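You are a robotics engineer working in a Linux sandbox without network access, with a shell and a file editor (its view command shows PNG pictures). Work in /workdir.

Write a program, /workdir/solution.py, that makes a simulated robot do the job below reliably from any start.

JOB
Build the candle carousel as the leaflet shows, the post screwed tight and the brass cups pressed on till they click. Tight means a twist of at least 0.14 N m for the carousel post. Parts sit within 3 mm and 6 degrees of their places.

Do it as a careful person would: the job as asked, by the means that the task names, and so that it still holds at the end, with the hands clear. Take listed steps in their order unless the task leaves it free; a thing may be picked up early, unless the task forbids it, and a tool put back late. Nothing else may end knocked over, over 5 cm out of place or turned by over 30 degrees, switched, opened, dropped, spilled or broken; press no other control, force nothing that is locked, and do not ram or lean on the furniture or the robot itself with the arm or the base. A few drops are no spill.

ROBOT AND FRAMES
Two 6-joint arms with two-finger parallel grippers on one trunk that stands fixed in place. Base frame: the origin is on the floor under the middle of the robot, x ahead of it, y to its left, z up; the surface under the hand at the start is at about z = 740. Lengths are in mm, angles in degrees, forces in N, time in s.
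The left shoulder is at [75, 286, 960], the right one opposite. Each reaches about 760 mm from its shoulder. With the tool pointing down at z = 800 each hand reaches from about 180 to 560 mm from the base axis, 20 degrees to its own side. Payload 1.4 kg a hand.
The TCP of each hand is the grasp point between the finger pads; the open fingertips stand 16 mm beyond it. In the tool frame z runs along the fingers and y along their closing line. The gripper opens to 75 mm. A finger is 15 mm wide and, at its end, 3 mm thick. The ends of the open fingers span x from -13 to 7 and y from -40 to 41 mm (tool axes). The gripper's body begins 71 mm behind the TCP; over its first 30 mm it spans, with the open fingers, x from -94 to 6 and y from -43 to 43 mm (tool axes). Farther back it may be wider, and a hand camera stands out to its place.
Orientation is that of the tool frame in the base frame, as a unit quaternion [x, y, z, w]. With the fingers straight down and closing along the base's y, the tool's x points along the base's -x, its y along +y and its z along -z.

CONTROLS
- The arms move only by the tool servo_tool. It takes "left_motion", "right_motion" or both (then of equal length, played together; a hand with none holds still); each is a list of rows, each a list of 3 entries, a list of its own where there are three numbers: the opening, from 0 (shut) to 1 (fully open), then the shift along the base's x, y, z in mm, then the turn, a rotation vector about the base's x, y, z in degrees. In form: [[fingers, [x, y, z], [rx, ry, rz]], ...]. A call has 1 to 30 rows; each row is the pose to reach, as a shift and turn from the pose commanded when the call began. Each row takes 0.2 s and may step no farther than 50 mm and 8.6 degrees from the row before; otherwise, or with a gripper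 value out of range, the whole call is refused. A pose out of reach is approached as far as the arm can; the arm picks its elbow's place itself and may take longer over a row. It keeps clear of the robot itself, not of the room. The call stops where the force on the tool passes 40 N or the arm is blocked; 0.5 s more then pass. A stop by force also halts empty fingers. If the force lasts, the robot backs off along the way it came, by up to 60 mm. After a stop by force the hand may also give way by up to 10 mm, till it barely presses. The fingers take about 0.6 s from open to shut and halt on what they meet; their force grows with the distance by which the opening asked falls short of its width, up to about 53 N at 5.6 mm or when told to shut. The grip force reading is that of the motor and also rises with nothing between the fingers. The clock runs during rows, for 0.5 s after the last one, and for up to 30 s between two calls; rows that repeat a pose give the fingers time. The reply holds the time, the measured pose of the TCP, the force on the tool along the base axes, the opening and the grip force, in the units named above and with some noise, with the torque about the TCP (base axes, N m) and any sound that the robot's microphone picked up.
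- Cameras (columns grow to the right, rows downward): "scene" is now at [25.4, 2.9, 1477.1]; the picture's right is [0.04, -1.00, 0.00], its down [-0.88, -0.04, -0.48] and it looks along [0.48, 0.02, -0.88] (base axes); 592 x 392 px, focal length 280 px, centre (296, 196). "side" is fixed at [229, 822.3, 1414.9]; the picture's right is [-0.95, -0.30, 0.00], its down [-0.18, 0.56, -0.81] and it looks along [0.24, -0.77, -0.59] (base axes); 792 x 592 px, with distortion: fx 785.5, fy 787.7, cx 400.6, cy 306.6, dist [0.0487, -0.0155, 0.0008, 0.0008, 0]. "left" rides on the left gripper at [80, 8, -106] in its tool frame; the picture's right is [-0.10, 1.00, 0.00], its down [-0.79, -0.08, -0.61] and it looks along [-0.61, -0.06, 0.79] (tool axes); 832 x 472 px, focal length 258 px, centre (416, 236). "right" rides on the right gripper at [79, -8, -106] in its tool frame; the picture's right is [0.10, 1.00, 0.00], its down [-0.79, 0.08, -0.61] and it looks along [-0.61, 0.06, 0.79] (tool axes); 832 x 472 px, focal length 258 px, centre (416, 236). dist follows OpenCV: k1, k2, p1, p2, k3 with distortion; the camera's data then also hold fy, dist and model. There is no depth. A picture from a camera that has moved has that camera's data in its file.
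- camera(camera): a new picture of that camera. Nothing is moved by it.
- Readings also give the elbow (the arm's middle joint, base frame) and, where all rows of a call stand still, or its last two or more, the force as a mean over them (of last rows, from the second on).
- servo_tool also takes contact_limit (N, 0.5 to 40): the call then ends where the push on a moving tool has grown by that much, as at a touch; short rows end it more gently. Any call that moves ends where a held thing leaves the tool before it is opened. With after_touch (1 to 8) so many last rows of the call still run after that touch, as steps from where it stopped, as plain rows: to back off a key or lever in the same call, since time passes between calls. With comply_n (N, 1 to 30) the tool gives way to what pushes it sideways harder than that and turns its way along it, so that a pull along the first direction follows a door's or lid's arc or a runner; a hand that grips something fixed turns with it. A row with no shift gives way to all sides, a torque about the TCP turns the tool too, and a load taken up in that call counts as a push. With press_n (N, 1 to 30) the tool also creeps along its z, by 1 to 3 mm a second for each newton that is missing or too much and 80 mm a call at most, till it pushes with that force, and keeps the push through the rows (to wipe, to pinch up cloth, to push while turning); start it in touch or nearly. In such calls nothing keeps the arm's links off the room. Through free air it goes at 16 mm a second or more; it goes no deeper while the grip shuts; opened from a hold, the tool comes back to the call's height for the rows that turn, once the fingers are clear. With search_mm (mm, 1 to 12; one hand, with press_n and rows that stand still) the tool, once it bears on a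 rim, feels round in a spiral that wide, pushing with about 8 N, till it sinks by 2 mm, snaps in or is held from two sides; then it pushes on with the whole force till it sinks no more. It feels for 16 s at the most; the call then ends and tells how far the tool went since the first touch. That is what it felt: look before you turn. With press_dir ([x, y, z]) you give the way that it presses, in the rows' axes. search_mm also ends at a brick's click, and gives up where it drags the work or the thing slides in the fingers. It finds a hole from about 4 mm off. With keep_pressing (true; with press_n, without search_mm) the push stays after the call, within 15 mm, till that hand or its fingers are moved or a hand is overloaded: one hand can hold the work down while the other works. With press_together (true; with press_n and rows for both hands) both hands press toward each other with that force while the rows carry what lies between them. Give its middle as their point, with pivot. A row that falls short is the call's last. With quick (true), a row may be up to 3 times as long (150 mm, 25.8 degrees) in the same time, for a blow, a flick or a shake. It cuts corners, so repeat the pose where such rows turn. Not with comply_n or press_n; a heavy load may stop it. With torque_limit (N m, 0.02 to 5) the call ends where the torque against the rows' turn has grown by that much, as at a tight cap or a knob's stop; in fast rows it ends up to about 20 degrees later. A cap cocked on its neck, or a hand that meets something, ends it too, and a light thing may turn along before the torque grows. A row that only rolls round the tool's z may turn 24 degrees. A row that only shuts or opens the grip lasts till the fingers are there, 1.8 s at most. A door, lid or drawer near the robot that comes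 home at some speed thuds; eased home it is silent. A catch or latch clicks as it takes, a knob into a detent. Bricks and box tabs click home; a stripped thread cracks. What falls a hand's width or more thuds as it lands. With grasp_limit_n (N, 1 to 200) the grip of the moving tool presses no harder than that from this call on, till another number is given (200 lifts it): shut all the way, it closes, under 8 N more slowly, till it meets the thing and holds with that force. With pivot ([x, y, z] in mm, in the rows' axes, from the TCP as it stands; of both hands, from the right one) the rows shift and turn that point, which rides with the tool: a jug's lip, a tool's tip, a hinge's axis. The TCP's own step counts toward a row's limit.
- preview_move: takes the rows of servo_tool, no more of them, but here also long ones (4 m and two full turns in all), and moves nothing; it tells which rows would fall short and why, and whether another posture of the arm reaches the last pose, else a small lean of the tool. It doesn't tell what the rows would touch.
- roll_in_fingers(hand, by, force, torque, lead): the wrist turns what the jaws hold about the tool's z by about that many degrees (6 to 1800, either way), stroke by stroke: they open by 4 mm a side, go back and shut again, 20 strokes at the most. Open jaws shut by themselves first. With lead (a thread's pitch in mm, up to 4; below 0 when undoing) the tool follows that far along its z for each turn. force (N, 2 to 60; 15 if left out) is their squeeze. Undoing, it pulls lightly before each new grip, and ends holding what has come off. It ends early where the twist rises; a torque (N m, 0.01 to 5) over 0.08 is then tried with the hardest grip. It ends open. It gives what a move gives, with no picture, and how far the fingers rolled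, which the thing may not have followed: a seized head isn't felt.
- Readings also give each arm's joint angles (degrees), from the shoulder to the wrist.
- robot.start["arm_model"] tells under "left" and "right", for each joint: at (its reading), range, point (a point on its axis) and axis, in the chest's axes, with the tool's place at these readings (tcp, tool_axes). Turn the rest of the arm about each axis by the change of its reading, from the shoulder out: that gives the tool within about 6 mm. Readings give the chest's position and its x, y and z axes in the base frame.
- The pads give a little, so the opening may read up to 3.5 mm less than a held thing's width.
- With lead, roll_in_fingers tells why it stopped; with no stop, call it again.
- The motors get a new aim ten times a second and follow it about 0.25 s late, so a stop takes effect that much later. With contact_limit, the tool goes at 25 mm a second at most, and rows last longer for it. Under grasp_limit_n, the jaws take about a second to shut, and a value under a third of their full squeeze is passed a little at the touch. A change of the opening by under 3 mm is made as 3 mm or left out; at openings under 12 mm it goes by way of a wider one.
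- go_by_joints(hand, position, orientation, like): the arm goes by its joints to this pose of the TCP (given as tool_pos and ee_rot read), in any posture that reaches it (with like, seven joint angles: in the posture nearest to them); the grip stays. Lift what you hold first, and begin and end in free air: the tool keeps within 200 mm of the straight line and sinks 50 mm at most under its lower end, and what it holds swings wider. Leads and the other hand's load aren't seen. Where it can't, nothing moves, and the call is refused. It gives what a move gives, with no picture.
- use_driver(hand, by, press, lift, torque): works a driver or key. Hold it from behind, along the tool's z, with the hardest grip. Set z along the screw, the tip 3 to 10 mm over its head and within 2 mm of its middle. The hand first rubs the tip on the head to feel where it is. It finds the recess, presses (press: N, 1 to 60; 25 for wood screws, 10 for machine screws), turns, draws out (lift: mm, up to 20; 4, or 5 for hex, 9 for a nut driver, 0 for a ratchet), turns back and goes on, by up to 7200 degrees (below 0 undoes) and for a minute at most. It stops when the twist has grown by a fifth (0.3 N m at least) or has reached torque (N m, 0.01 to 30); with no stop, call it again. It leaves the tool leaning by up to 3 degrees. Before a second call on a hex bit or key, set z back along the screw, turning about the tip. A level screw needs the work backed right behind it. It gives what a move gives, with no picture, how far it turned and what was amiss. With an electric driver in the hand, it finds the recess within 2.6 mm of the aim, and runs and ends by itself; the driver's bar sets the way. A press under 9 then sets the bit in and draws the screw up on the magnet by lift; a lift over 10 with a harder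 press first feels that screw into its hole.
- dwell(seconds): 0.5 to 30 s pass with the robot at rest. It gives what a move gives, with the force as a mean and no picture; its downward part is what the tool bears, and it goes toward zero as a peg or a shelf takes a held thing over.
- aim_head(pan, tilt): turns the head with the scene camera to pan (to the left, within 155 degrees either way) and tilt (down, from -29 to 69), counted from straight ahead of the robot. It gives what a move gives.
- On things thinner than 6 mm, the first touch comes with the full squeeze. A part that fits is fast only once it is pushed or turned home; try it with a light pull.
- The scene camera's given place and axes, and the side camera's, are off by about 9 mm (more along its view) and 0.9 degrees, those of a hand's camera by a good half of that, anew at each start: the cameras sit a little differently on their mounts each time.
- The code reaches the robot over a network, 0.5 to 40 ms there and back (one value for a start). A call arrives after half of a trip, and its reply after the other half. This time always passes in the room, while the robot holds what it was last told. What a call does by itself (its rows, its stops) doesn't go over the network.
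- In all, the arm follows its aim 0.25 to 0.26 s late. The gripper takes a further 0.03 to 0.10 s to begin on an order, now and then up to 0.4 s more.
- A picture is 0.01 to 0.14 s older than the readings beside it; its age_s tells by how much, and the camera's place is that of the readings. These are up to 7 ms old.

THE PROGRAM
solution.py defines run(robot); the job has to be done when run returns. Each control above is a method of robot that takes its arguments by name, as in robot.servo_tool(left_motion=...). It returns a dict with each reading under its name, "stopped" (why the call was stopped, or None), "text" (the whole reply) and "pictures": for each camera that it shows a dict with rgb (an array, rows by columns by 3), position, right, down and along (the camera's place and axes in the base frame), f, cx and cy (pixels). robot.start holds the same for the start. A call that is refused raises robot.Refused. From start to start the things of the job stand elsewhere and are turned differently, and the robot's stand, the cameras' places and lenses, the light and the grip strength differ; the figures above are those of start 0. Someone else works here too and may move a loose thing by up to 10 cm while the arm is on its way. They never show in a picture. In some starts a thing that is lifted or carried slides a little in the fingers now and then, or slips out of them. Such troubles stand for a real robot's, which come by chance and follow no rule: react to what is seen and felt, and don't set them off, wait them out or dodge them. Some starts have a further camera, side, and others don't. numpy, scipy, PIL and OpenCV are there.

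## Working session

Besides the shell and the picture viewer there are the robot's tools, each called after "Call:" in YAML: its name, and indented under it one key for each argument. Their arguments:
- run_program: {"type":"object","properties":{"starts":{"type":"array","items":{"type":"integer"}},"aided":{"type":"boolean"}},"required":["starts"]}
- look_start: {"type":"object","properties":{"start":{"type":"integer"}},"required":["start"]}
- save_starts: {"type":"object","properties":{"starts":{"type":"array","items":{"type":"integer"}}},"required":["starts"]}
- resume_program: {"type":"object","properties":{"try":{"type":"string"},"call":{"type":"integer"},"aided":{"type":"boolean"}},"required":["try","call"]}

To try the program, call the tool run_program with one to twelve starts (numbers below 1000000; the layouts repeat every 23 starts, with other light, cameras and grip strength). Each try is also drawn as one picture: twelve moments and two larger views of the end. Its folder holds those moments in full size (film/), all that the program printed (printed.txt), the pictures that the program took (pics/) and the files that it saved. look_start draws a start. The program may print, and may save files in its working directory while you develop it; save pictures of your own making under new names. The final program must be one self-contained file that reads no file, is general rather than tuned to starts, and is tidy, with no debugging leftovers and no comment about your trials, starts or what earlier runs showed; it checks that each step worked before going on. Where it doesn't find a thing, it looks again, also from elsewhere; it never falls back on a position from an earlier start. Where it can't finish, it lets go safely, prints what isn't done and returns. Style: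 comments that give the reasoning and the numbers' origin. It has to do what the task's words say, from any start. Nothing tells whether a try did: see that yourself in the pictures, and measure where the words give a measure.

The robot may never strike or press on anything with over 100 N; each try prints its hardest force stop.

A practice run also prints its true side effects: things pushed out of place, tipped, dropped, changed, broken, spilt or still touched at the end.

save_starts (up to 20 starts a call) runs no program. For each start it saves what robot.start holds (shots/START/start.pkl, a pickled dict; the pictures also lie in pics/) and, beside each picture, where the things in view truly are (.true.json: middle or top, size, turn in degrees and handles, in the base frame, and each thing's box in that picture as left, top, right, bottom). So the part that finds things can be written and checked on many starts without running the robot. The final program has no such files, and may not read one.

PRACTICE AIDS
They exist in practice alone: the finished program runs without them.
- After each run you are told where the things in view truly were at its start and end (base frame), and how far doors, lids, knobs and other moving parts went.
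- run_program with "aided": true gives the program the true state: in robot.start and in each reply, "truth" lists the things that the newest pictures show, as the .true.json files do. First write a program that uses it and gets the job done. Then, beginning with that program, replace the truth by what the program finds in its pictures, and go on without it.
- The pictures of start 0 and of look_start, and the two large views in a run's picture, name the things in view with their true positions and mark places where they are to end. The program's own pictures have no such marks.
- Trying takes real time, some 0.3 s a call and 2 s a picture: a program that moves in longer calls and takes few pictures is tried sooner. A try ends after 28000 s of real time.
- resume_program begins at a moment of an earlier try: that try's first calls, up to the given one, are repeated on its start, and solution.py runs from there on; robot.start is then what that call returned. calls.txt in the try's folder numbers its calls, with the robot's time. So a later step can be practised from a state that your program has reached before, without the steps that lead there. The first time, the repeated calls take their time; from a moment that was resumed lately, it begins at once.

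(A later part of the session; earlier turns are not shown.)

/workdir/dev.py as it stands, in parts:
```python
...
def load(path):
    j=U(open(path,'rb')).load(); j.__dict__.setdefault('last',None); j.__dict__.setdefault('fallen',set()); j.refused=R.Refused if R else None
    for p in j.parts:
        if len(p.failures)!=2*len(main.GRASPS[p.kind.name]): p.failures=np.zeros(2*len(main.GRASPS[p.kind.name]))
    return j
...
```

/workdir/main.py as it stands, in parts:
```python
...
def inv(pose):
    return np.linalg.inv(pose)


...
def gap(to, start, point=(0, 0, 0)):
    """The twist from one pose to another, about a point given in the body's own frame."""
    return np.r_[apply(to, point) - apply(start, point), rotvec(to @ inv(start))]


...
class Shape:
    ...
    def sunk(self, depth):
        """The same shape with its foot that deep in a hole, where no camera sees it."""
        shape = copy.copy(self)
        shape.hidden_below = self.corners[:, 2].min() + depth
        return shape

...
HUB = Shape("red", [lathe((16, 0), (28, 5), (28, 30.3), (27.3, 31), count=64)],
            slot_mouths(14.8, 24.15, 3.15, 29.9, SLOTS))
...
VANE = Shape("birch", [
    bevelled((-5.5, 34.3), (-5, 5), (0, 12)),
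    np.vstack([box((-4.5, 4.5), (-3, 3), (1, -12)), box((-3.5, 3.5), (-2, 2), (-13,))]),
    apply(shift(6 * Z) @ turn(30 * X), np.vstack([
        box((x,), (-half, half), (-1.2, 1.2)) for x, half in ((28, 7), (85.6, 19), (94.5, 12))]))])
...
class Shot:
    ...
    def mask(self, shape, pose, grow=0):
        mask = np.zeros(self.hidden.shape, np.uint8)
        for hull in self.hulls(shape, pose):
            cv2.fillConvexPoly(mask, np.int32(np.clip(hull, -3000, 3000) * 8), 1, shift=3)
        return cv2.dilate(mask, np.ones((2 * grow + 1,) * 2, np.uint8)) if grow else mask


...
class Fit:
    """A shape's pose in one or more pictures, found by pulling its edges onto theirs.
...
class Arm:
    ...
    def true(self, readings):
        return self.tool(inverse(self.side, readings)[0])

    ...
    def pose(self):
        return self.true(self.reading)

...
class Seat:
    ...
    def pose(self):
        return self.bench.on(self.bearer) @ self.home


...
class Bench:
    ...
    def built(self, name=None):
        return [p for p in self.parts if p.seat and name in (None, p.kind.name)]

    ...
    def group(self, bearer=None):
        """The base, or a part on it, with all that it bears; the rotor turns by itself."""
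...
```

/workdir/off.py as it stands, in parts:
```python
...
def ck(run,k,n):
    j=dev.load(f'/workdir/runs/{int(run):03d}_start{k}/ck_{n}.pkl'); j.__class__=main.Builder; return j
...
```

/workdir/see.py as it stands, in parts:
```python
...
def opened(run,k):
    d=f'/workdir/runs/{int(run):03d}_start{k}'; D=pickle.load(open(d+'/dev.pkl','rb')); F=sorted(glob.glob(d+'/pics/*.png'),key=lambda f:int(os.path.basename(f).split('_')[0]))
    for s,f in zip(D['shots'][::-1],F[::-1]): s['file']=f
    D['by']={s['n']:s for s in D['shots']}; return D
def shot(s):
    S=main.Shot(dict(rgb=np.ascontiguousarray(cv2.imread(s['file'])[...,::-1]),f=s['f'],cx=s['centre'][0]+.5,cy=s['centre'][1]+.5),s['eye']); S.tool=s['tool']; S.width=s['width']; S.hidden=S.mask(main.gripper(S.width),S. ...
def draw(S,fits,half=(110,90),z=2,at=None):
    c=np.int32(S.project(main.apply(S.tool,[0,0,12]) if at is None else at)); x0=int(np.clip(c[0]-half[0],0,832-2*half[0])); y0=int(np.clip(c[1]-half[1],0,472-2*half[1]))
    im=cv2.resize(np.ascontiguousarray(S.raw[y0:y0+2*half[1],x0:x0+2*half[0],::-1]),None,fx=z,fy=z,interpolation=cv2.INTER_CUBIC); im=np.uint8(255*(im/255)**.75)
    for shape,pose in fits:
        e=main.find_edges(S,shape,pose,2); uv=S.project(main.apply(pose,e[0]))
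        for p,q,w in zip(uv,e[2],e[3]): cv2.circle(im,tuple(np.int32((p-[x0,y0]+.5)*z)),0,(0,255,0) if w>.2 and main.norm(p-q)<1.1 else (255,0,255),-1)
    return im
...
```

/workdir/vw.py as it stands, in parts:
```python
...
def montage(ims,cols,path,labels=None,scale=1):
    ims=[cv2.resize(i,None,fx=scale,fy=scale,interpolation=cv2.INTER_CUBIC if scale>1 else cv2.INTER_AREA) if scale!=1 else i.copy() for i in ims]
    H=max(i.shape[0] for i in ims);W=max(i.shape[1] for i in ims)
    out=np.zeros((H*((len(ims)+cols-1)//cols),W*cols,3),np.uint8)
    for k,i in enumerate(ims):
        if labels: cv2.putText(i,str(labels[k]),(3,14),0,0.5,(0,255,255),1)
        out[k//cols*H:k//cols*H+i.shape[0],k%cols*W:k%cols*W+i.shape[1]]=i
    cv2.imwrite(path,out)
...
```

```bash
cd /workdir && cat dev.py ed.py tr.sh see.py off.py sv.py vp.py build.py; ls runs | tail -20; du -sh runs; df -h . | tail -1
```

```text
"development only: recording, checkpoints, overlays"
import pickle,os,sys,time,numpy as np,cv2,main
np.set_printoptions(precision=1,suppress=True,linewidth=190)
class Rec:
    def __init__(s,robot,n=0): s.r=robot; s.start=robot.start; s.Refused=robot.Refused; s.n=n; s.log=[]; s.shots=[]; s.marks={}
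    def __getattr__(s,name):
        if name.startswith('_'): raise AttributeError(name)
        def call(**k):
            r=getattr(s.r,name)(**k); s.n+=1; s.log.append((s.n,name,k,{a:b for a,b in r.items() if a!='pictures'})); return r
        return call
R=None
def install(robot,n=0):
    global R; R=Rec(robot,n); look=main.Arm.look; init=main.Fit.__init__
    def look2(a):
        s=look(a); s.rec=dict(n=R.n,arm=a.name,eye=s.eye,tool=s.tool,width=s.width,f=s.f,centre=s.centre,fits=[],tag=sys._getframe(1).f_code.co_name); R.shots.append(s.rec); return s
    def init2(f,shots,shape,prior,*a,**k):
        init(f,shots,shape,prior,*a,**k)
        if len(shots)==1 and hasattr(shots[0],'rec') and shots[0].rec['tag']!='pictures':
            name=[n for n,v in vars(main).items() if isinstance(v,main.Shape) and v.pieces is getattr(shape,'first',shape).pieces and v.mouths is getattr(shape,'first',shape).mouths]; shots[0].rec['fits'].append(dict(shape=name[0] if name else '?',pose=f.pose,prior=prior,share=f.share,count=f.count,doubt=f.doubt))
    main.Arm.look=look2; main.Fit.__init__=init2; return R
class P(pickle.Pickler):
    def persistent_id(s,o):
        if isinstance(o,Rec): return ('robot',)
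        if R and o is R.Refused: return ('none',)
        if isinstance(o,main.Kind): return ('kind',o.name)
        if isinstance(o,main.Shape): return ('shape',[n for n,v in vars(main).items() if v is o][0])
        if isinstance(o,main.Shot): return ('none',)
class U(pickle.Unpickler):
    def persistent_load(s,p): return R if p[0]=='robot' else main.KINDS[p[1]] if p[0]=='kind' else getattr(main,p[1]) if p[0]=='shape' else None
def mark(job,label=''):
    for a in job.arms: a.reply={k:v for k,v in a.reply.items() if k!='pictures'}
    with open(f'ck_{R.n}.pkl','wb') as f: P(f).dump(job)
    R.marks[R.n]=label
def load(path):
    j=U(open(path,'rb')).load(); j.__dict__.setdefault('last',None); j.__dict__.setdefault('fallen',set()); j.refused=R.Refused if R else None
    for p in j.parts:
        if len(p.failures)!=2*len(main.GRASPS[p.kind.name]): p.failures=np.zeros(2*len(main.GRASPS[p.kind.name]))
    return j
def save(): pickle.dump(dict(log=R.log,shots=R.shots,marks=R.marks),open('dev.pkl','wb'))
def begin(robot,cls):
    "a fresh job, or the checkpoint named in /workdir/resume.txt if this is a resumed try"
    if robot.start.get('clock',0)>0 or 'left_tool_pos' not in robot.start:
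        def off(line):
            d,n=line.split(); j=load(f'/workdir/runs/{d}/ck_{n}.pkl'); S=robot.start
            if 'left_tool_pos' in S: return sum(main.norm(a.reading[:3,3]-S[a.name+'_tool_pos']) for a in j.arms)
            return min(main.norm((a.reading@a.given_mount)[:3,3]-S['pictures'][a.name]['position']) for a in j.arms if a.name in S['pictures'])
        d,n=min(open('/workdir/resume.txt').read().strip().split('\n'),key=off).split()
        install(robot,int(n)); job=load(f'/workdir/runs/{d}/ck_{n}.pkl'); job.__class__=cls; print('resumed',d,n); return job,True
    return cls(install(robot)),False
def trace(*a):
    with open('trace.txt','a') as f: print(*a,file=f)
class J(main.Builder):
  def miss(s,leg):
    m=super().miss(leg); t='%.1f,%.1f,%.1f'%tuple(m[:3]); s.tr.append(t+"'"*(sys._getframe(1).f_code.co_name=='observe')); return m
  def slide_in(s,*a):
    s.tr.append('['); r=super().slide_in(*a); s.tr.append(']'); return r
  def next_kind(s):
    n=super().next_kind()
    if os.path.exists('/workdir/only.txt'):
      held=[a.load.kind.name for a in s.arms if a.load]; n=next(iter(held+[k for k in open('/workdir/only.txt').read().split() if len(s.built(k))<main.KINDS[k].count]),None)
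    return n
  def press(s,leg,*a):
    n=R.n; r=super().press(leg,*a); s.tr+=['P%d%s%d'%(R.n-n,' ' if r else '! ',leg.arm.force[2])]*(R.n>n); return r
  def check(s,shot,part):
    p=part.pose
    try: return super().check(shot,part)
    finally: f=shot.rec['fits'][-1]; s.tr.append('chk %s %.2f%s'%(main.gap(f['pose'],f['prior'])[2:5],f['share'],'' if part.seat else ' LOOSE'))
  def turn_rotor(s,a):
    h=s.built('hub')[0]; p=h.pose; r=super().turn_rotor(a); s.tr.append('turn %d %s got %.0f'%(a,r,main.gap(h.pose,p)[5])); return r
  def retreat(s):
    if not getattr(s,'skip',0): super().retreat()
  def look_again(s,r):
    if not s.__dict__.pop('skip',0): super().look_again(r)
  def take(s,leg):
    try: super().take(leg)
    finally: s.tr.append('w%.1f'%leg.arm.width)
  def step(s):
    mark(s); s.tr=[]; s.t0=time.time(); n=R.n
    try: super().step()
    except Exception as t: s.tr.append('TROUBLE %s'%t); raise
    finally: trace(n,*s.tr)
  def carry(s,leg):
    s.tr+=[leg.part.kind.name,leg.arm.name[0],leg.choice%len(main.GRASPS[leg.part.kind.name]),'%s%.1f %.0fs'%('=' if leg.seat else '>',leg.cost,time.time()-s.t0)]; super().carry(leg)
  def screw(s,post):
    b=s.base; super().screw(post); s.tr+=['screw',main.gap(s.base,b)[[0,1,5]]]
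  def take_stock(s,shots):
    super().take_stock(shots); trace(R.n,'stock',s.base[:2,3],*['%s%d'%(n[:2],len(s.loose(n))) for n in main.KINDS],[(p.kind.name,round(main.tilt(p.pose))) for p in s.parts if p.kind.round and main.tilt(p.pose)>10])
def go(robot,until=None):
    import traceback
    job,resumed=begin(robot,J)
    try:
        job.skip=resumed; job.build(); mark(job); job.stand_back(); print('built',[len(job.built(k)) for k in main.KINDS])
    except Exception: print(traceback.format_exc()[-700:])
    finally: save()
"development only: small editing helpers"
def sub(f,a,b):
    f='/workdir/src/'+f; s=open(f).read(); assert s.count(a)==1,(f,a,s.count(a)); open(f,'w').write(s.replace(a,b))
def between(f,a,b,new):
    f='/workdir/src/'+f; s=open(f).read(); assert s.count(a)==1,(f,a,s.count(a)); i=s.index(a); j=s.index(b,i+1) if b else len(s); open(f,'w').write(s[:i]+new+s[j:])
# development only: tr.sh RUN START [from] [lines] : compact trace
sed -E "s/ -?[0-9.]+,-?[0-9.]+,(-?[0-9]+)\.[0-9]'?/ \1/g; s/ chk \[[^]]*\]//; s/ po0| tr0| cu0| ca0| hu0//g" runs/$(printf %03d $1)_start$2/trace.txt | awk -v a=${3:-0} '$1>=a' | cut -c1-${5:-150} | head -${4:-100}
"development only: python see.py RUN START n1 n2 .. -> v/a.png with overlays; no numbers lists the shots"
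import sys,glob,pickle,os,cv2,numpy as np,main,vw
np.set_printoptions(precision=1,suppress=True,linewidth=190)
def opened(run,k):
    d=f'/workdir/runs/{int(run):03d}_start{k}'; D=pickle.load(open(d+'/dev.pkl','rb')); F=sorted(glob.glob(d+'/pics/*.png'),key=lambda f:int(os.path.basename(f).split('_')[0]))
    for s,f in zip(D['shots'][::-1],F[::-1]): s['file']=f
    D['by']={s['n']:s for s in D['shots']}; return D
def shot(s):
    S=main.Shot(dict(rgb=np.ascontiguousarray(cv2.imread(s['file'])[...,::-1]),f=s['f'],cx=s['centre'][0]+.5,cy=s['centre'][1]+.5),s['eye']); S.tool=s['tool']; S.width=s['width']; S.hidden=S.mask(main.gripper(S.width),S.tool,2).astype(np.float32); return S
def draw(S,fits,half=(110,90),z=2,at=None):
    c=np.int32(S.project(main.apply(S.tool,[0,0,12]) if at is None else at)); x0=int(np.clip(c[0]-half[0],0,832-2*half[0])); y0=int(np.clip(c[1]-half[1],0,472-2*half[1]))
    im=cv2.resize(np.ascontiguousarray(S.raw[y0:y0+2*half[1],x0:x0+2*half[0],::-1]),None,fx=z,fy=z,interpolation=cv2.INTER_CUBIC); im=np.uint8(255*(im/255)**.75)
    for shape,pose in fits:
        e=main.find_edges(S,shape,pose,2); uv=S.project(main.apply(pose,e[0]))
        for p,q,w in zip(uv,e[2],e[3]): cv2.circle(im,tuple(np.int32((p-[x0,y0]+.5)*z)),0,(0,255,0) if w>.2 and main.norm(p-q)<1.1 else (255,0,255),-1)
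    return im
if __name__=='__main__':
    o=dict(a.split('=') for a in sys.argv[1:] if '=' in a); A=[a for a in sys.argv[1:] if '=' not in a]; ims=[]; lab=[]
    if len(A)==2:
        for s in opened(*A)['shots']:
            if s['tag']!='pictures': print(s['n'],s['arm'][0],s['tag'],*['%s %.2f/%d %s'%(f['shape'],f['share'],f['count'],main.gap(f['pose'],f['prior'])) for f in s['fits']])
        sys.exit()
    k=A[1]
    for a in A[2:]:
        if ':' in a: k,a=a.split(':')
        s=opened(A[0],k)['by'][int(a)]; last={f['shape']:f for f in s['fits']}; h=int(o.get('h',90))
        ims.append(draw(shot(s),[] if 'raw' in o else [(getattr(main,n),f['pose']) for n,f in last.items() if n!='?'],(min(int(h*1.2),416),min(h,236)),float(o.get('z',2)))); lab.append(f'{k}:{a}')
    vw.montage(ims,int(o.get('c',3)),'v/a.png',lab)
"development only: offline look at checkpoints"
import dev,main,numpy as np,glob,time
from main import *
def ck(run,k,n):
    j=dev.load(f'/workdir/runs/{int(run):03d}_start{k}/ck_{n}.pkl'); j.__class__=main.Builder; return j
def desc(p):
    up=p[2,:3]; return '(%.0f,%.0f,%.0f) yaw %.0f up %s'%(*p[:3,3],heading(p[:,0]),np.round(up,1))
def plot(j,extra=(),path='v/a.png',scale=1.3):
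    "top view: x up, y left"
    W,H=int(1300*scale),int(640*scale); im=np.full((H,W,3),60,np.uint8); f=lambda p:np.int32(np.c_[(650-np.atleast_2d(p)[:,1])*scale,(780-np.atleast_2d(p)[:,0])*scale])
    if j.bare is not None:
        for q in f(CORNER+CELL*np.argwhere(j.bare)): cv2.circle(im,tuple(q),3,(110,90,70),-1)
    c=j.clutter[j.clutter[:,2].argsort()]
    for p,q in zip(c,f(c)): v=int(min(255,90+(p[2]-740)*1.5)); cv2.circle(im,tuple(q),3,(v,v,v),-1)
    cv2.circle(im,tuple(f(j.base[:3,3])[0]),int(100*scale),(40,70,120),-1)
    col=dict(post=(120,170,220),tree=(0,200,0),cup=(0,220,255),candle=(0,0,255),hub=(60,60,220),vane=(170,230,250))
    def sh(shape,pose,c,t=-1):
        for pc in shape.pieces:
            h=cv2.convexHull(f(apply(pose,pc))); cv2.fillConvexPoly(im,h,c) if t<0 else cv2.polylines(im,[h],True,c,t)
    for p in j.parts: sh(p.shape,p.pose,col[p.kind.name])
    for shape,pose,c in extra: sh(shape,pose,c,1)
    if path: cv2.imwrite(path,im)
    return im
"development only: python sv.py RUN START N [from]: redoes the survey that ended at call N"
from off import *
import see,sys
def shots_of(run,k,n,j,first=None):
    D=see.opened(run,k); S=[s for s in D['shots'] if s['n']<=n]; out=[]
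    while S and S[-1]['tag']=='pictures' and S[-1]['n']>(first or -1): out.insert(0,S.pop())
    res=[]
    for s in out:
        a=j.arms[s['arm']=='right']; x=see.shot(s); x.arm=a; x.rec=s
        c=json.load(open(s['file'][:-3]+'json')); x.reading=camera_pose(c)@inv(a.given_mount); res.append(a.place(x))
    return res
import json
if __name__=='__main__':
    run,k,n=sys.argv[1:4]; j=ck(run,k,n); S=shots_of(run,k,int(n),j); t=time.time(); j.take_stock(S); print(len(S),'%.1fs'%(time.time()-t))
    for p in j.parts: print(p.kind.name,'built' if p.seat else '',desc(p.pose))
    plot(j)
"development only: plays the whole plan offline from a first_look checkpoint"
from off import *
import sys
def play(run,k,n=50,routes=True):
    j=ck(run,k,n); j.last=None; out=[]; t0=time.time(); j.tight=True
    for a in j.arms: a.reading=forward(a.side,view_posture(a,PARKED))
    for it in range(70):
        name=j.next_kind()
        if not name: break
        if name=='vane' and j.built('vane'):
            a=j.rotor_turn()
            if a: hub=j.built('hub')[0]; hub.home=hub.home@turn(a*Z); j.set_base(j.base); out.append('T%d'%a)
        try: leg=j.plan(name)
        except Trouble as t: out.append(str(t)); break
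        p=leg.part; j.last=p; bad=''
        if routes:
          try:
            arm=leg.arm; arm.opening=leg.grasp.opening; q=hover(arm,leg.take,75); route(arm,q,j.room()); keep=arm.reading; bad='a'
            arm.reading=forward(arm.side,arm.solve(shift(30*Z)@leg.take)[0]); held=inv(leg.take)@p.pose
            q=hover(arm,leg.put,45); route(arm,q,j.room(p),apply(held,p.shape.skin[:150])); bad=''
          except Trouble: bad='!route'+bad
          arm.reading=forward(arm.side,view_posture(arm,PARKED))
        out.append('%s%s%d%s%.1f%s'%(name[:2] if name!='vane' else 'v%d'%[q for q in j.parts if q.kind is p.kind].index(p),leg.arm.name[0],leg.choice%len(GRASPS[name]),'=' if leg.seat else '>',leg.cost,bad))
        if leg.seat: p.seat,p.home=leg.seat,leg.seat.home; j.set_base(j.base)
        else: p.pose=leg.rest
    print(k,np.int32(j.base[:2,3]),' '.join(out),'%.0fs'%(time.time()-t0),flush=True); return j
if __name__=='__main__':
    for a in sys.argv[1:]: play(*a.split(':'))
import glob,sys
src=''.join(open(f).read() for f in sorted(glob.glob('/workdir/src/*.py')))
open('/workdir/main.py','w').write(src)
025_start1
025_start2
025_start4
025_start5
025_start6
026_start0
027_start0
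027_start4
027_start5
028_start4
029_start2
030_start4
031_start4
032_start2
033_start1
033_start10
033_start3
033_start7
033_start8
033_start9
4.4G	runs
/dev/vda        252G  5.9G   76G   8% /
```

```bash
cd /workdir && export OMP_NUM_THREADS=1 OPENBLAS_NUM_THREADS=1; for s in 8 1; do echo == $s; sh tr.sh 33 $s 480 70 170; done
```

```text
== 8
483 hub r 5 =2.1 0s w55.1 37 14 [ 13 14 14 14 15 16 15 14 14 14 13 13 ] 13 29 21 [ 7 1 1 ] 0.99
523 vane r 14 >7.1 17s w11.2
541 vane r 3 =3.5 9s w9.2 40 18 [ 11 11 7 8 4 4 2 1 ] 0.99
568 vane l 22 >7.7 18s w11.2
584 vane r 3 =3.8 9s w8.9 31 17 [ 15 15 15 15 16 16 16 15 16 15 16 16 16 16 16 16 16 16 ] 17 33 20 [ 7 8 3 3 3 3 3 3 3 3 3 3 3 3 3 3 3 3 ] 3 25 18 [ 15 15 16 15 16 15 16 
682 turn 40 True got 43
690 vane l 3 >6.3 18s w9.2
710 vane r 4 =3.8 7s w9.2 43 TROUBLE the hub is not where it was
758 stock [ 454.5 -118.7] va4 []
758 vane r 4 =6.7 25s 45 TROUBLE the hub is not where it was
794 stock [ 454.9 -118.8] va4 []
794 vane r 4 >8.6 28s
802 vane l 8 >6.4 17s w9.2
818 vane r 4 =3.9 13s w9.2 47 TROUBLE the hub is not where it was
865 stock [ 454.5 -119. ] va4 []
865 vane r 4 =6.6 24s 45 TROUBLE the hub is not where it was
901 stock [ 454.4 -118.5] va4 []
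901 vane r 4 >8.7 18s
909 vane l 3 >6.4 13s w9.2
927 vane r 4 =3.8 7s w9.2 42 TROUBLE the hub is not where it was
973 stock [ 455.3 -118.6] va4 []
973 vane r 4 =6.7 25s 46 TROUBLE the hub is not where it was
1009 stock [ 455.  -119.1] va4 []
1009 vane r 4 >8.7 15s
1017 vane r 5 =6.5 16s w8.9 TROUBLE the hub is not where it was
1060 stock [ 454.9 -118.5] va4 []
1060 vane r 5 =9.2 23s TROUBLE the hub is not where it was
1094 stock [ 454.5 -119. ] va4 []
1094 vane r 5 =12.2 17s 45 18 [ 10 9 6 5 1 1 ] 0.92
1109 turn 50 True got 52
1117 vane r 5 =6.5 10s w8.9 TROUBLE the hub is not where it was
1159 stock [ 454.7 -118.6] va3 []
1159 vane r 5 =9.1 18s TROUBLE the hub is not where it was
1193 stock [ 455.1 -118.6] va3 []
1193 vane r 5 >10.9 18s
1201 vane r 5 =6.9 10s w9.2 45 TROUBLE the hub is not where it was
1244 stock [ 454.8 -118.8] va3 []
1244 vane r 5 >8.6 17s
1252 vane r 1 =6.1 10s w9.6 40 18 [ 10 10 7 7 3 3 -0 -0 ] 0.86
1277 vane r 3 =3.3 2s w9.2 43 22 [ 6 7 0 -0 ] 0.95
1300 turn 150 True got 115
1309 vane l 141 >11.9 7s w2.0
1326 vane r 15 >6.3 8s w11.2
1344 vane r 3 =3.6 1s w9.2 38 16 [ 13 13 11 11 11 10 9 9 5 5 1 1 ] 0.99
1406 stock [ 455. -119.] cu1 va0 [('cup', 96)]
1406 TROUBLE no hand can bring a cup to its seat
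1437 stock [ 454.2 -119.2] cu1 va0 [('cup', 77)]
1437 TROUBLE no hand can bring a cup to its seat
1468 stock [ 455.  -118.9] cu1 va0 [('cup', 94)]
1468 TROUBLE no hand can bring a cup to its seat
1499 stock [ 454.6 -119. ] cu1 va0 [('cup', 80)]
1499 TROUBLE no hand can bring a cup to its seat
1530 stock [ 454.4 -119.3] cu1 va0 [('cup', 78)]
1530 TROUBLE no hand can bring a cup to its seat
1561 stock [ 455.  -118.4] cu1 va0 [('cup', 95)]
1561 TROUBLE no hand can bring a cup to its seat
1592 stock [ 453.9 -119.3] cu1 va0 [('cup', 101)]
1592 TROUBLE no hand can bring a cup to its seat
1623 stock [ 454.9 -118.3] cu1 va0 [('cup', 86)]
1623 TROUBLE no loose tree is in sight
1654 stock [ 455.3 -118.4] tr1 cu1 va0 [('cup', 97)]
1654 TROUBLE no hand can bring a tree to its seat
1685 stock [ 454.6 -118.9] cu1 va0 [('cup', 81)]
1685 TROUBLE no loose tree is in sight
1716 stock [ 455.4 -118.9] cu1 va0 [('cup', 93)]
1716 TROUBLE no loose tree is in sight
1747 stock [ 454.8 -118.8] tr1 cu1 va0 [('cup', 78)]
1747 TROUBLE no hand can bring a tree to its seat
== 1
496 candle r 5 =2.1 1s w13.0 46 22 [ 10 8 4 7 4 -0 0 ] 0.92
521 candle r 6 =4.4 1s w12.7 48 17 [ 14 14 11 11 12 12 10 10 12 11 9 11 ] 13 26 18 [ 13 13 10 11 12 12 11 11 11 12 12 12 ] 12 25 17 [ 16 15 12 13 14 16 15 15 13 15 12 12 
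618 candle r 6 =4.5 0s w13.0 46 22 [ 11 11 10 12 12 12 13 12 11 11 11 12 ] 12 22 21 [ 12 12 12 12 12 11 11 12 11 11 12 12 ] 12 25 15 [ 15 16 13 14 16 17 17 17 20 19 19 19
719 hub r 18 >10.2 4s w55.2
735 hub r 8 >5.1 3s w70.1 TROUBLE a hub is not where it was
769 stock [465.4  -9. ] hu1 va6 []
769 hub r 5 =2.3 0s w55.0 37 14 [ 10 10 7 7 7 5 2 2 ] 0.32 TROUBLE the post is not where it was
826 stock [465.4  -8.6] va6 []
826 vane l 109 >13.4 11s w0.0 TROUBLE the fingers closed to 0.0 mm on a vane
867 stock [465.5  -8.9] va6 []
867 vane l 117 >14.0 13s w11.3 TROUBLE the fingers closed to 11.3 mm on a vane
911 stock [465.3  -8.7] va6 []
911 vane l 118 >13.4 13s w0.0 TROUBLE the fingers closed to 0.0 mm on a vane
955 stock [465.5  -8.8] va6 []
955 vane l 110 >12.1 18s w1.7 TROUBLE the fingers closed to 1.7 mm on a vane
997 stock [465.5  -8.9] va6 []
997 vane l 10 >9.0 13s w0.0 TROUBLE the fingers closed to 0.0 mm on a vane
1043 stock [465.9  -8.5] va6 []
1043 vane l 9 >8.8 9s w9.2
1062 vane r 5 =6.4 16s w19.7 TROUBLE a vane is not where it was
1099 stock [465.5  -8.6] va6 []
1099 vane l 4 =7.4 9s w9.1 11 0 [ 1 0 ] 0.95
1121 vane l 5 =6.7 12s w9.0 33 13 [ 10 8 4 4 2 2 ] 0.64
1147 vane l 20 >11.4 12s w11.3
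1165 vane r 5 =6.8 10s w9.0 TROUBLE the hub is not where it was
1210 stock [465.4  -8.7] va4 []
1210 vane r 5 =9.5 18s 44 TROUBLE the hub is not where it was
1246 stock [465.1  -8.4] va4 []
1246 vane r 5 =12.6 19s 46 TROUBLE the hub is not where it was
1282 stock [464.7  -8.1] va4 []
1282 vane r 5 >15.1 17s
1290 vane r 17 >10.0 13s w11.1
1307 vane r 5 =6.5 11s w9.2 44 TROUBLE the hub is not where it was
1353 stock [465.3  -8.7] va4 []
1353 vane r 5 =9.3 22s 44 TROUBLE the hub is not where it was
1389 stock [464.7  -8.7] va4 []
1389 vane r 5 =12.2 16s 44 TROUBLE the hub is not where it was
1425 stock [465.1  -8.8] va4 []
1425 vane r 5 >15.2 17s
1433 vane l 21 >12.2 11s w11.3
1453 vane l 8 >9.1 9s w0.0 TROUBLE the fingers closed to 0.0 mm on a vane
1496 stock [465.3  -8.3] va4 []
1496 vane l 8 >12.0 11s w9.2
1517 vane r 5 =6.9 11s w9.0 36 TROUBLE the hub is not where it was
1565 stock [465.2  -8.7] va4 []
1565 vane r 5 =9.2 17s 42 22 [ 9 10 4 1 ] 0.94
1578 vane r 10 =13.6 8s w9.2 44 TROUBLE the hub is not where it was
1624 stock [464.4  -8.3] va3 []
1624 vane r 10 >15.0 37s
1632 vane l 10 =12.6 13s w9.1 32 13 [ 14 11 10 11 9 9 6 5 5 8 7 7 7 6 8 8 6 6 ] 7 32 14 [ 11 11 9 10 3 2 ] 0.13 TROUBLE the hub is not where it was
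1714 stock [465.4  -8.8] va2 []
1714 vane r 6 >15.2 25s w9.4
1731 vane r 9 =12.0 11s w9.2 21 18 [ 10 9 3 1 ] 0.07 TROUBLE the hub is not where it was
1783 stock [465.4  -8.9] va1 []
1783 vane l 26 >25.0 7s w11.5 TROUBLE no clear way for the left arm
1827 stock [465.3  -8.6] va1 []
1827 TROUBLE no hand can bring a vane to its seat
1858 stock [465.6  -9. ] va1 []
1858 TROUBLE no hand can bring a vane to its seat
1889 stock [465.4  -8.9] va1 []
1889 TROUBLE no hand can bring a vane to its seat
1920 stock [465.6  -8.5] va1 []
1920 TROUBLE no hand can bring a vane to its seat
1951 stock [465.2  -9. ] va1 []
1951 TROUBLE no hand can bring a vane to its seat
1982 stock [465.6  -8.9] va1 []
1982 TROUBLE no hand can bring a vane to its seat
2013 stock [465.5  -8.5] va1 []
2013 TROUBLE no hand can bring a vane to its seat
2044 stock [465.3  -9.1] va1 []
```

```bash
cd /workdir && export OMP_NUM_THREADS=1 OPENBLAS_NUM_THREADS=1; python see.py 33 8 | awk '$1>640 && $1<900' | grep HUB | sed -E 's/VANE [0-9.]+\/[0-9]+ \[[^]]*\]//g' | cut -c1-230 | head -40
```

```text
642 r observe  BASE 0.87/349 [-0.4 -0.  -0.1 -0.   0.   0. ] HUB 0.82/341 [ 0.4 -0.7 -3.7 -2.2  2.4  0. ] HUB 0.81/342 [ 0.4 -0.7 -3.7 -2.1  2.5  2. ]
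646 r observe  BASE 0.87/284 [ 1.6  0.1  0.8 -0.  -0.   0. ] BASE 0.87/284 [ 1.6  0.1  0.8 -0.  -0.   0. ] HUB 0.88/342 [ 0.3 -0.6 -3.5 -2.3  0.5 -0.4] HUB 0.87/342 [ 0.3 -0.6 -3.5 -2.2  0.5  1.6]
648 r observe  BASE 0.86/309 [-1.1 -0.4 -0.4 -0.  -0.   0.1] HUB 0.85/346 [ 0.2 -0.7 -3.6 -2.4  0.6 -0.1] HUB 0.85/346 [ 0.2 -0.7 -3.5 -2.3  0.6  1.9]
650 r observe  BASE 0.90/287 [ 0.   0.2 -0.3  0.  -0.  -0.1] HUB 0.84/345 [ 0.4 -0.6 -3.3 -2.2  2.3  0.5] HUB 0.84/345 [ 0.4 -0.6 -3.3 -2.2  2.3  0.5]
652 r observe  BASE 0.90/291 [ 0.1 -0.3  0.  -0.   0.  -0.1] HUB 0.86/347 [ 0.3 -0.7 -3.4 -2.2  2.1  0.7] HUB 0.86/347 [ 0.3 -0.7 -3.4 -2.2  2.1  0.7]
654 r observe  BASE 0.90/292 [-0.  -0.3  0.2  0.   0.  -0. ] HUB 0.86/348 [ 0.3 -0.7 -3.4 -2.2  2.1  0.6] HUB 0.86/348 [ 0.3 -0.7 -3.4 -2.2  2.1  0.6]
656 r observe  BASE 0.90/290 [ 0.3  0.3 -0.2  0.  -0.  -0. ] HUB 0.85/347 [ 0.3 -0.7 -3.4 -2.2  2.1  0.5] HUB 0.85/347 [ 0.3 -0.7 -3.4 -2.2  2.1  0.5]
658 r observe  BASE 0.92/286 [-0.2 -0.2  0.3 -0.   0.   0. ] HUB 0.84/353 [ 0.3 -0.6 -3.4 -2.3  2.2  0.5] HUB 0.84/353 [ 0.3 -0.6 -3.4 -2.3  2.2  0.5]
660 r observe  BASE 0.89/298 [ 0.2  0.  -0.1  0.  -0.  -0. ] HUB 0.84/347 [ 0.3 -0.7 -3.4 -2.3  1.9  0.8] HUB 0.84/347 [ 0.3 -0.7 -3.4 -2.3  1.9  0.8]
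662 r observe  BASE 0.91/287 [-0.2  0.5 -0.  -0.  -0.  -0. ] HUB 0.86/355 [ 0.2 -0.7 -3.3 -1.8  2.1  0.4] HUB 0.86/355 [ 0.2 -0.7 -3.3 -1.8  2.1  0.4]
664 r observe  BASE 0.91/291 [-0.  -0.2 -0.   0.   0.  -0. ] HUB 0.84/353 [ 0.3 -0.6 -3.5 -2.1  2.1  0.6] HUB 0.84/353 [ 0.3 -0.6 -3.5 -2.1  2.1  0.6]
666 r observe  BASE 0.91/293 [ 0.1  0.1  0.1  0.  -0.1  0. ] HUB 0.84/354 [ 0.3 -0.7 -3.5 -2.3  1.9  0.6] HUB 0.84/354 [ 0.3 -0.7 -3.5 -2.3  1.9  0.6]
670 r observe  BASE 0.94/246 [ 1.2  1.1  0.6 -0.   0.   0.1] BASE 0.95/246 [ 1.2  1.1  0.6 -0.   0.   0.1] HUB 0.90/352 [ 0.3 -0.7 -3.4 -2.5  0.9  0.8] HUB 0.90/352 [ 0.3 -0.7 -3.4 -2.5  0.9  0.8]
672 r observe  BASE 0.91/309 [-0.2 -1.2 -0.2  0.   0.1 -0.1] HUB 0.89/335 [ 0.3 -0.6 -3.5 -2.7  0.9 -0. ] HUB 0.88/335 [ 0.3 -0.6 -3.5 -2.7  1.   1.9]
674 r observe  BASE 0.89/334 [-1.1  0.  -0.5 -0.  -0.   0.1] HUB 0.86/331 [ 0.4 -0.7 -3.6 -3.   1.9  0.2] HUB 0.86/331 [ 0.4 -0.7 -3.6 -2.9  2.   2.2]
676 r observe  BASE 0.90/338 [0.1 0.1 0.3 0.  0.  0. ] HUB 0.85/335 [ 0.4 -0.8 -3.7 -2.9  1.5  0.2] HUB 0.85/335 [ 0.4 -0.8 -3.7 -2.8  1.6  2.1]
678 r observe  BASE 0.89/352 [-0.5 -0.1 -0.3 -0.1 -0.  -0. ] HUB 0.82/340 [ 0.5 -0.8 -3.6 -3.1  2.   0.3] HUB 0.82/340 [ 0.5 -0.8 -3.6 -3.1  2.1  2.3]
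682 r install BASE 0.87/324 [0.7 0.8 0.2 0.  0.  0. ] HUB 0.83/405 [ 0.5 -0.9 -3.7 -2.7  1.5  0. ] HUB 0.83/405 [ 0.5 -0.9 -3.7 -2.7  1.5  2. ] 
684 r turn_rotor BASE 0.92/181 [-1.  -1.2 -0.5  0.1 -0.  -0.1] BASE 0.92/181 [-1.  -1.2 -0.5  0.1  0.  -0.1] HUB 0.83/402 [ 0.4 -0.6 -3.5 -2.7  1.6  0.1] HUB 0.82/402 [ 0.3 -0.5 -3.4 -2.6  1.7  2.1]
686 r turn_rotor BASE 0.94/280 [ 0.1 -1.2 -0.2  0.   0.  -0.1] BASE 0.95/280 [ 0.1 -1.2 -0.2  0.   0.  -0.1] HUB 0.81/401 [ 0.6 -0.5 -3.6 -2.7  1.7 -0. ] HUB 0.81/401 [ 0.6 -0.5 -3.6 -2.6  1.7  2. ]
690 r turn_rotor BASE 0.96/184 [-1.  -0.4  0.9  0.4  0.5  0.3] BASE 0.96/183 [-1.  -0.4  0.9  0.4  0.6  0.4] HUB 0.77/384 [ 0.1  1.7 -4.3 -2.9 -0.7  2.4] HUB 0.77/384 [ 0.1  1.7 -4.3 -2.9 -0.7  2.4]
725 r observe  BASE 0.93/198 [ 1.8  0.7 -1.3 -0.4 -0.5 -0.5] BASE 0.94/195 [ 2.1  0.6 -1.5 -0.4 -0.6 -0.5] HUB 0.65/512 [ 0.5 -0.8 -2.8 -3.  -0.5  0.8] HUB 0.50/520 [ 0.6 -0.6 -2.8 -2.5 -0.4  2.4]
727 r observe  BASE 0.96/286 [-0.1 -0.4  0.1 -0.1 -0.1 -0.1] HUB 0.31/543 [ 0.4 -0.5 -2.6 -1.   1.  -1.6] HUB 0.27/540 [-0.1 -0.3 -2.1 -0.3  1.9  0.2]
761 r observe  BASE 0.90/176 [-0.6  0.9 -1.2 -0.3 -0.3  0.3] BASE 0.90/176 [-0.4  0.9 -1.3 -0.4 -0.4  0.3] HUB 0.84/497 [ 0.7 -0.7 -2.6 -3.7 -0.1  0.5] HUB 0.84/497 [ 0.7 -0.7 -2.6 -3.7 -0.1  0.5]
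763 r observe  BASE 0.94/296 [ 0.6 -1.6  0.  -0.1  0.  -0.5] HUB 0.34/546 [ 0.3 -0.5 -2.4 -1.   0.9 -1.8] HUB 0.28/541 [-0.3 -0.3 -1.9 -0.4  2.1 -0.6]
832 r observe  BASE 0.92/174 [-0.  -0.6 -1.1 -0.3 -0.  -0.2] BASE 0.93/174 [ 0.  -0.6 -1.2 -0.3 -0.  -0.2] HUB 0.86/502 [ 0.5 -0.9 -2.5 -3.6  0.1 -0.2] HUB 0.86/502 [ 0.5 -0.9 -2.5 -3.6  0.1 -0.2]
834 r observe  BASE 0.93/284 [-0.1 -0.1  0.  -0.1 -0.  -0.1] HUB 0.34/552 [ 0.5 -0.6 -2.6 -1.2  0.8 -1.9] HUB 0.28/551 [-0.  -0.3 -2.1 -0.3  1.6  0.4]
868 r observe  BASE 0.92/186 [-0.2  0.9 -0.2 -0.3 -0.1  0.1] BASE 0.92/186 [-0.2  0.9 -0.2 -0.3 -0.1  0.1] HUB 0.76/506 [ 0.5 -0.7 -2.7 -3.4 -0.2  0.6] HUB 0.76/506 [ 0.5 -0.7 -2.7 -3.4 -0.2  0.6]
870 r observe  BASE 0.94/289 [ 0.5 -1.7 -0.1 -0.1 -0.1 -0.4] HUB 0.34/549 [ 0.4 -0.5 -2.4 -1.1  1.  -1.8] HUB 0.26/541 [-0.2 -0.3 -1.9 -0.5  2.  -0.7]
```

```bash
cd /workdir && export OMP_NUM_THREADS=1 OPENBLAS_NUM_THREADS=1; cat > hv.py <<'E'
from off import *
import see,sys,vw
run,k=33,8
D=see.opened(run,k)
ims=[]
for ckn,n in ((710,725),(710,727),(1344,1365),(1344,1367)):
    j=ck(run,k,ckn)
    n=min([m for m in D['by'] if m>=n and any(f['shape']=='HUB' for f in D['by'][m]['fits'])])
    s=D['by'][n]; S=see.shot(s); hubf=[f for f in s['fits'] if f['shape']=='HUB'][0]; hub=j.built('hub')[0]
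    g=j.group(hub); held=[f for f in s['fits'] if f['shape']=='VANE'][0]['pose']
    ims.append(see.draw(S,[(VANE.sunk(13),hubf['pose']@at) for _,at in g.others]+[(HUB,hubf['pose'])],(330,200),1.2,at=hubf['pose'][:3,3]))
    cov=S.mask(VANE,held,1)
    c2=cov+sum(S.mask(VANE,hubf['pose']@at,3) for _,at in g.others)
    f=Fit([S],HUB,hubf['prior'],[2,2,3,3,3,5],(5,3,2),covered=[c2]); print(n,'hub',gap(f.pose,hubf['prior']),'%.2f %d'%(f.share,f.count),f.doubt)
    for _,at in g.others:
        v=Fit([S],VANE.sunk(13),f.pose@at,[1,1,1,4,4,4],(10,7,5,3,2),covered=[cov]); print('   ',gap(inv(f.pose@at)@v.pose,np.eye(4)),'%.2f %d'%(v.share,v.count),v.doubt)
vw.montage(ims,2,'v/a.png',['']*4)
E
python hv.py
```

```text
725 hub [ 0.6 -0.7 -2.9 -2.6 -0.5  0.4] 0.99 195 [0.1 0.1 0.2 0.3 0.2 0.2]
    [ 0.3 -0.4 -0.   0.6  2.9  0.1] 0.97 199 [0.2 0.1 0.3 0.3 0.3 0.3]
    [-0.5  1.2  1.5 -0.   4.1 -0.5] 1.00 105 [0.5 0.2 0.5 0.4 0.4 0.3]
727 hub [ 1.  -1.  -3.  -2.7 -0.4 -0.3] 0.99 190 [0.1 0.1 0.2 0.3 0.2 0.2]
    [ 0.3 -0.4  0.   0.4  2.7  0.2] 0.90 238 [0.1 0.1 0.2 0.2 0.2 0.2]
    [-0.1  0.8  0.8  0.3  3.6 -0.2] 0.95 110 [0.5 0.2 0.4 0.4 0.3 0.3]
1365 hub [ 1.1  0.3 -3.6  0.5  1.5 -3.6] 0.98 63 [0.1 0.1 0.3 0.8 1.1 0.9]
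    [-0.2 -0.5  1.4  1.5  3.   4.2] 0.98 118 [0.4 0.3 0.4 0.3 0.7 0.2]
    [ 0.7  0.7 -0.8 -0.7  3.5  3.5] 1.00 185 [0.1 0.1 0.2 0.8 1.2 0.4]
    [ 0.8  1.6 -1.6 -0.9 -0.5  4.3] 0.82 112 [0.6 0.3 0.9 0.7 1.6 0.3]
    [ 0.1  1.2  0.1 -0.7  1.6  3.6] 0.93 114 [0.5 0.1 0.4 0.4 0.3 0.3]
    [ 0.3  1.4 -0.9 -1.7  2.8  3.8] 1.00 221 [0.1 0.1 0.2 0.2 0.2 0.2]
1367 hub [ 1.2  0.1 -3.4  0.2  1.9 -0.9] 1.00 57 [0.1 0.1 0.3 0.7 1.  2.9]
    [ 0.1 -1.1  0.5  1.9  3.2  1.5] 1.00 118 [0.3 0.3 0.4 0.3 0.7 0.2]
    [ 1.9 -0.8  1.2  4.   3.9  0.6] 0.90 189 [0.4 0.2 0.7 1.1 0.9 0.4]
    [ 0.8  0.7 -1.9 -1.  -1.2  2. ] 0.79 114 [0.6 0.3 0.9 0.7 1.6 0.3]
    [-0.1  0.5  0.1 -1.   1.   1. ] 0.95 115 [0.5 0.1 0.4 0.4 0.3 0.3]
    [ 0.6 -0.4 -2.  -1.5 -1.2  3.8] 0.85 217 [0.2 0.1 0.3 0.5 0.2 0.4]
```

View /workdir/v/a.png

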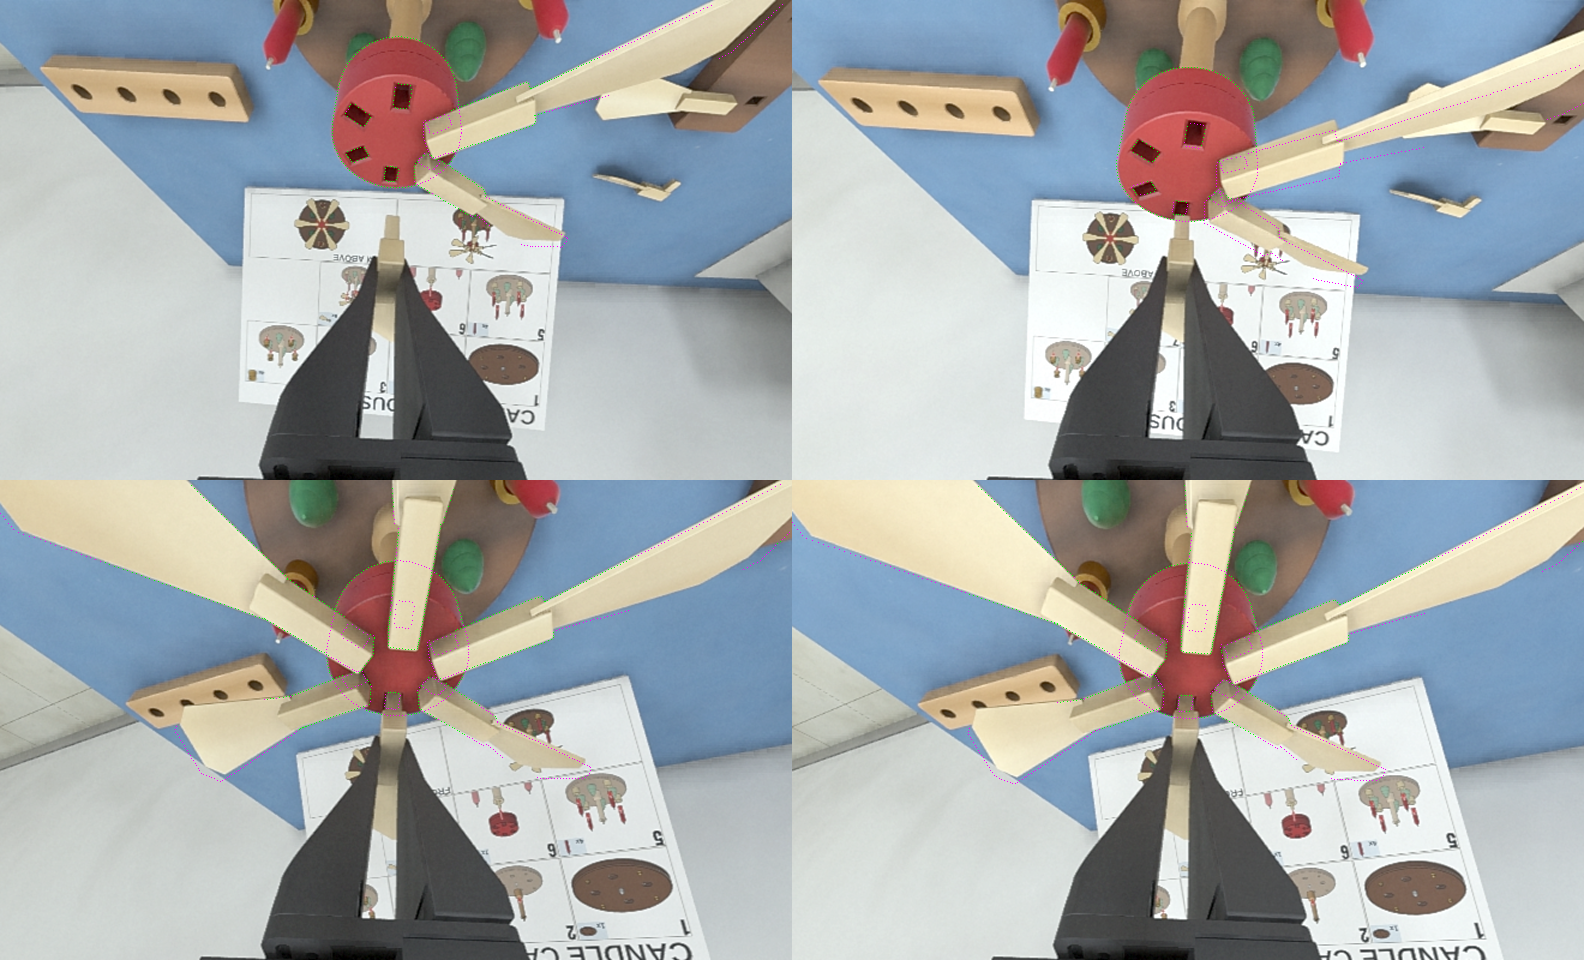

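```bash
cd /workdir && export OMP_NUM_THREADS=1 OPENBLAS_NUM_THREADS=1; grep -h "hub . [0-9]* =" runs/033*/trace.txt | sed -E 's/.*(chk .*)/\1/' ; grep -h "vane . [0-9]* =" runs/033*/trace.txt | grep -o "chk .*" | head -24; python - <<'E'
import json,glob
d=json.load(open(glob.glob('/workdir/shots/8/pics/*scene.true.json')[0]))
for t in (d if isinstance(d,list) else d.get('things',d)):
    if 'hub' in str(t) or 'vane 1' in str(t) or 'post' in str(t) or 'base' in str(t): print(t)
from off import *
import see
for k in (1,3,7,8):
    D=see.opened(33,k); Zs=[]
    for s in D['shots']:
        l={f['shape']:f for f in s['fits']}
        if 'HUB' in l and 'BASE' in l and s['tag']=='observe' and 'VANE' in l and l['HUB']['share']>.7: Zs.append([l['BASE']['pose'][2,3],l['HUB']['pose'][2,3]])
    print(k,np.mean(Zs,0),np.std(Zs,0),len(Zs))
E
```

```text
chk [-0.4 -0.5 -0. ] 0.32 TROUBLE the post is not where it was
chk [-1.3 -0.4 -0.1] 0.91
916 hub r 4 =2.1 0s w70.3 TROUBLE a hub is not where it was
949 hub r 4 =2.1 0s w72.0 TROUBLE a hub is not where it was
chk [-1.8  0.5  0.3] 0.98
chk [-4.4  0.5 -1. ] 0.99
chk [ 0.5 -0.2  3.3] 0.95
chk [0.8 2.2 2.2] 0.64
chk [-0.1 -1.8  1.8] 0.94
chk [-3.2  0.6  3.7] 0.13 TROUBLE the hub is not where it was
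chk [-0.  -0.5 -0.1] 0.07 TROUBLE the hub is not where it was
chk [ 0.8 -2.3  2.4] 0.74
chk [1.  3.5 1.1] 0.88
chk [ 2.2 -0.3  1.4] 0.79
chk [ 0.9 -2.5 -0.9] 0.96
chk [ 0.5 -3.   0.2] 0.97
chk [ 0.8 -1.8  2.9] 0.95
chk [ 0.9  4.  -0.5] 0.94
chk [-0.2 -3.  -0.3] 0.99
chk [2.6 2.  1.3] 0.97
chk [-0.5 -0.9 -1.2] 0.82
chk [ 0.6 -2.8  2.1] 0.99
chk [0.8 0.3 3.6] 0.93
chk [0.4 0.1 3.3] 0.92
chk [-0.1  4.9  0.8] 0.86
chk [1.1 2.7 2.8] 0.95
chk [1.1 3.1 3.1] 0.99
{'name': 'carousel base', 'centre': [452.0, -99.0, 757.0], 'size': [200.0, 200.0, 34.0], 'yaw': -90.0, 'tilt': 0, 'foot_top_z': [740.0, 774.0], 'box': [242, 188, 310, 249]}
{'name': 'rotor hub', 'centre': [393.0, 56.0, 755.0], 'size': [56.0, 56.0, 31.0], 'yaw': 83.0, 'tilt': 0, 'foot_top_z': [740.0, 771.0], 'box': [217, 238, 239, 261]}
1 [739.5 886. ] [0.5 0.7] 5
3 [739.7 885.1] [0.4 0.6] 166
7 [740.  885.4] [0.3 0.3] 49
8 [740.1 885.9] [0.5 0.3] 57
```

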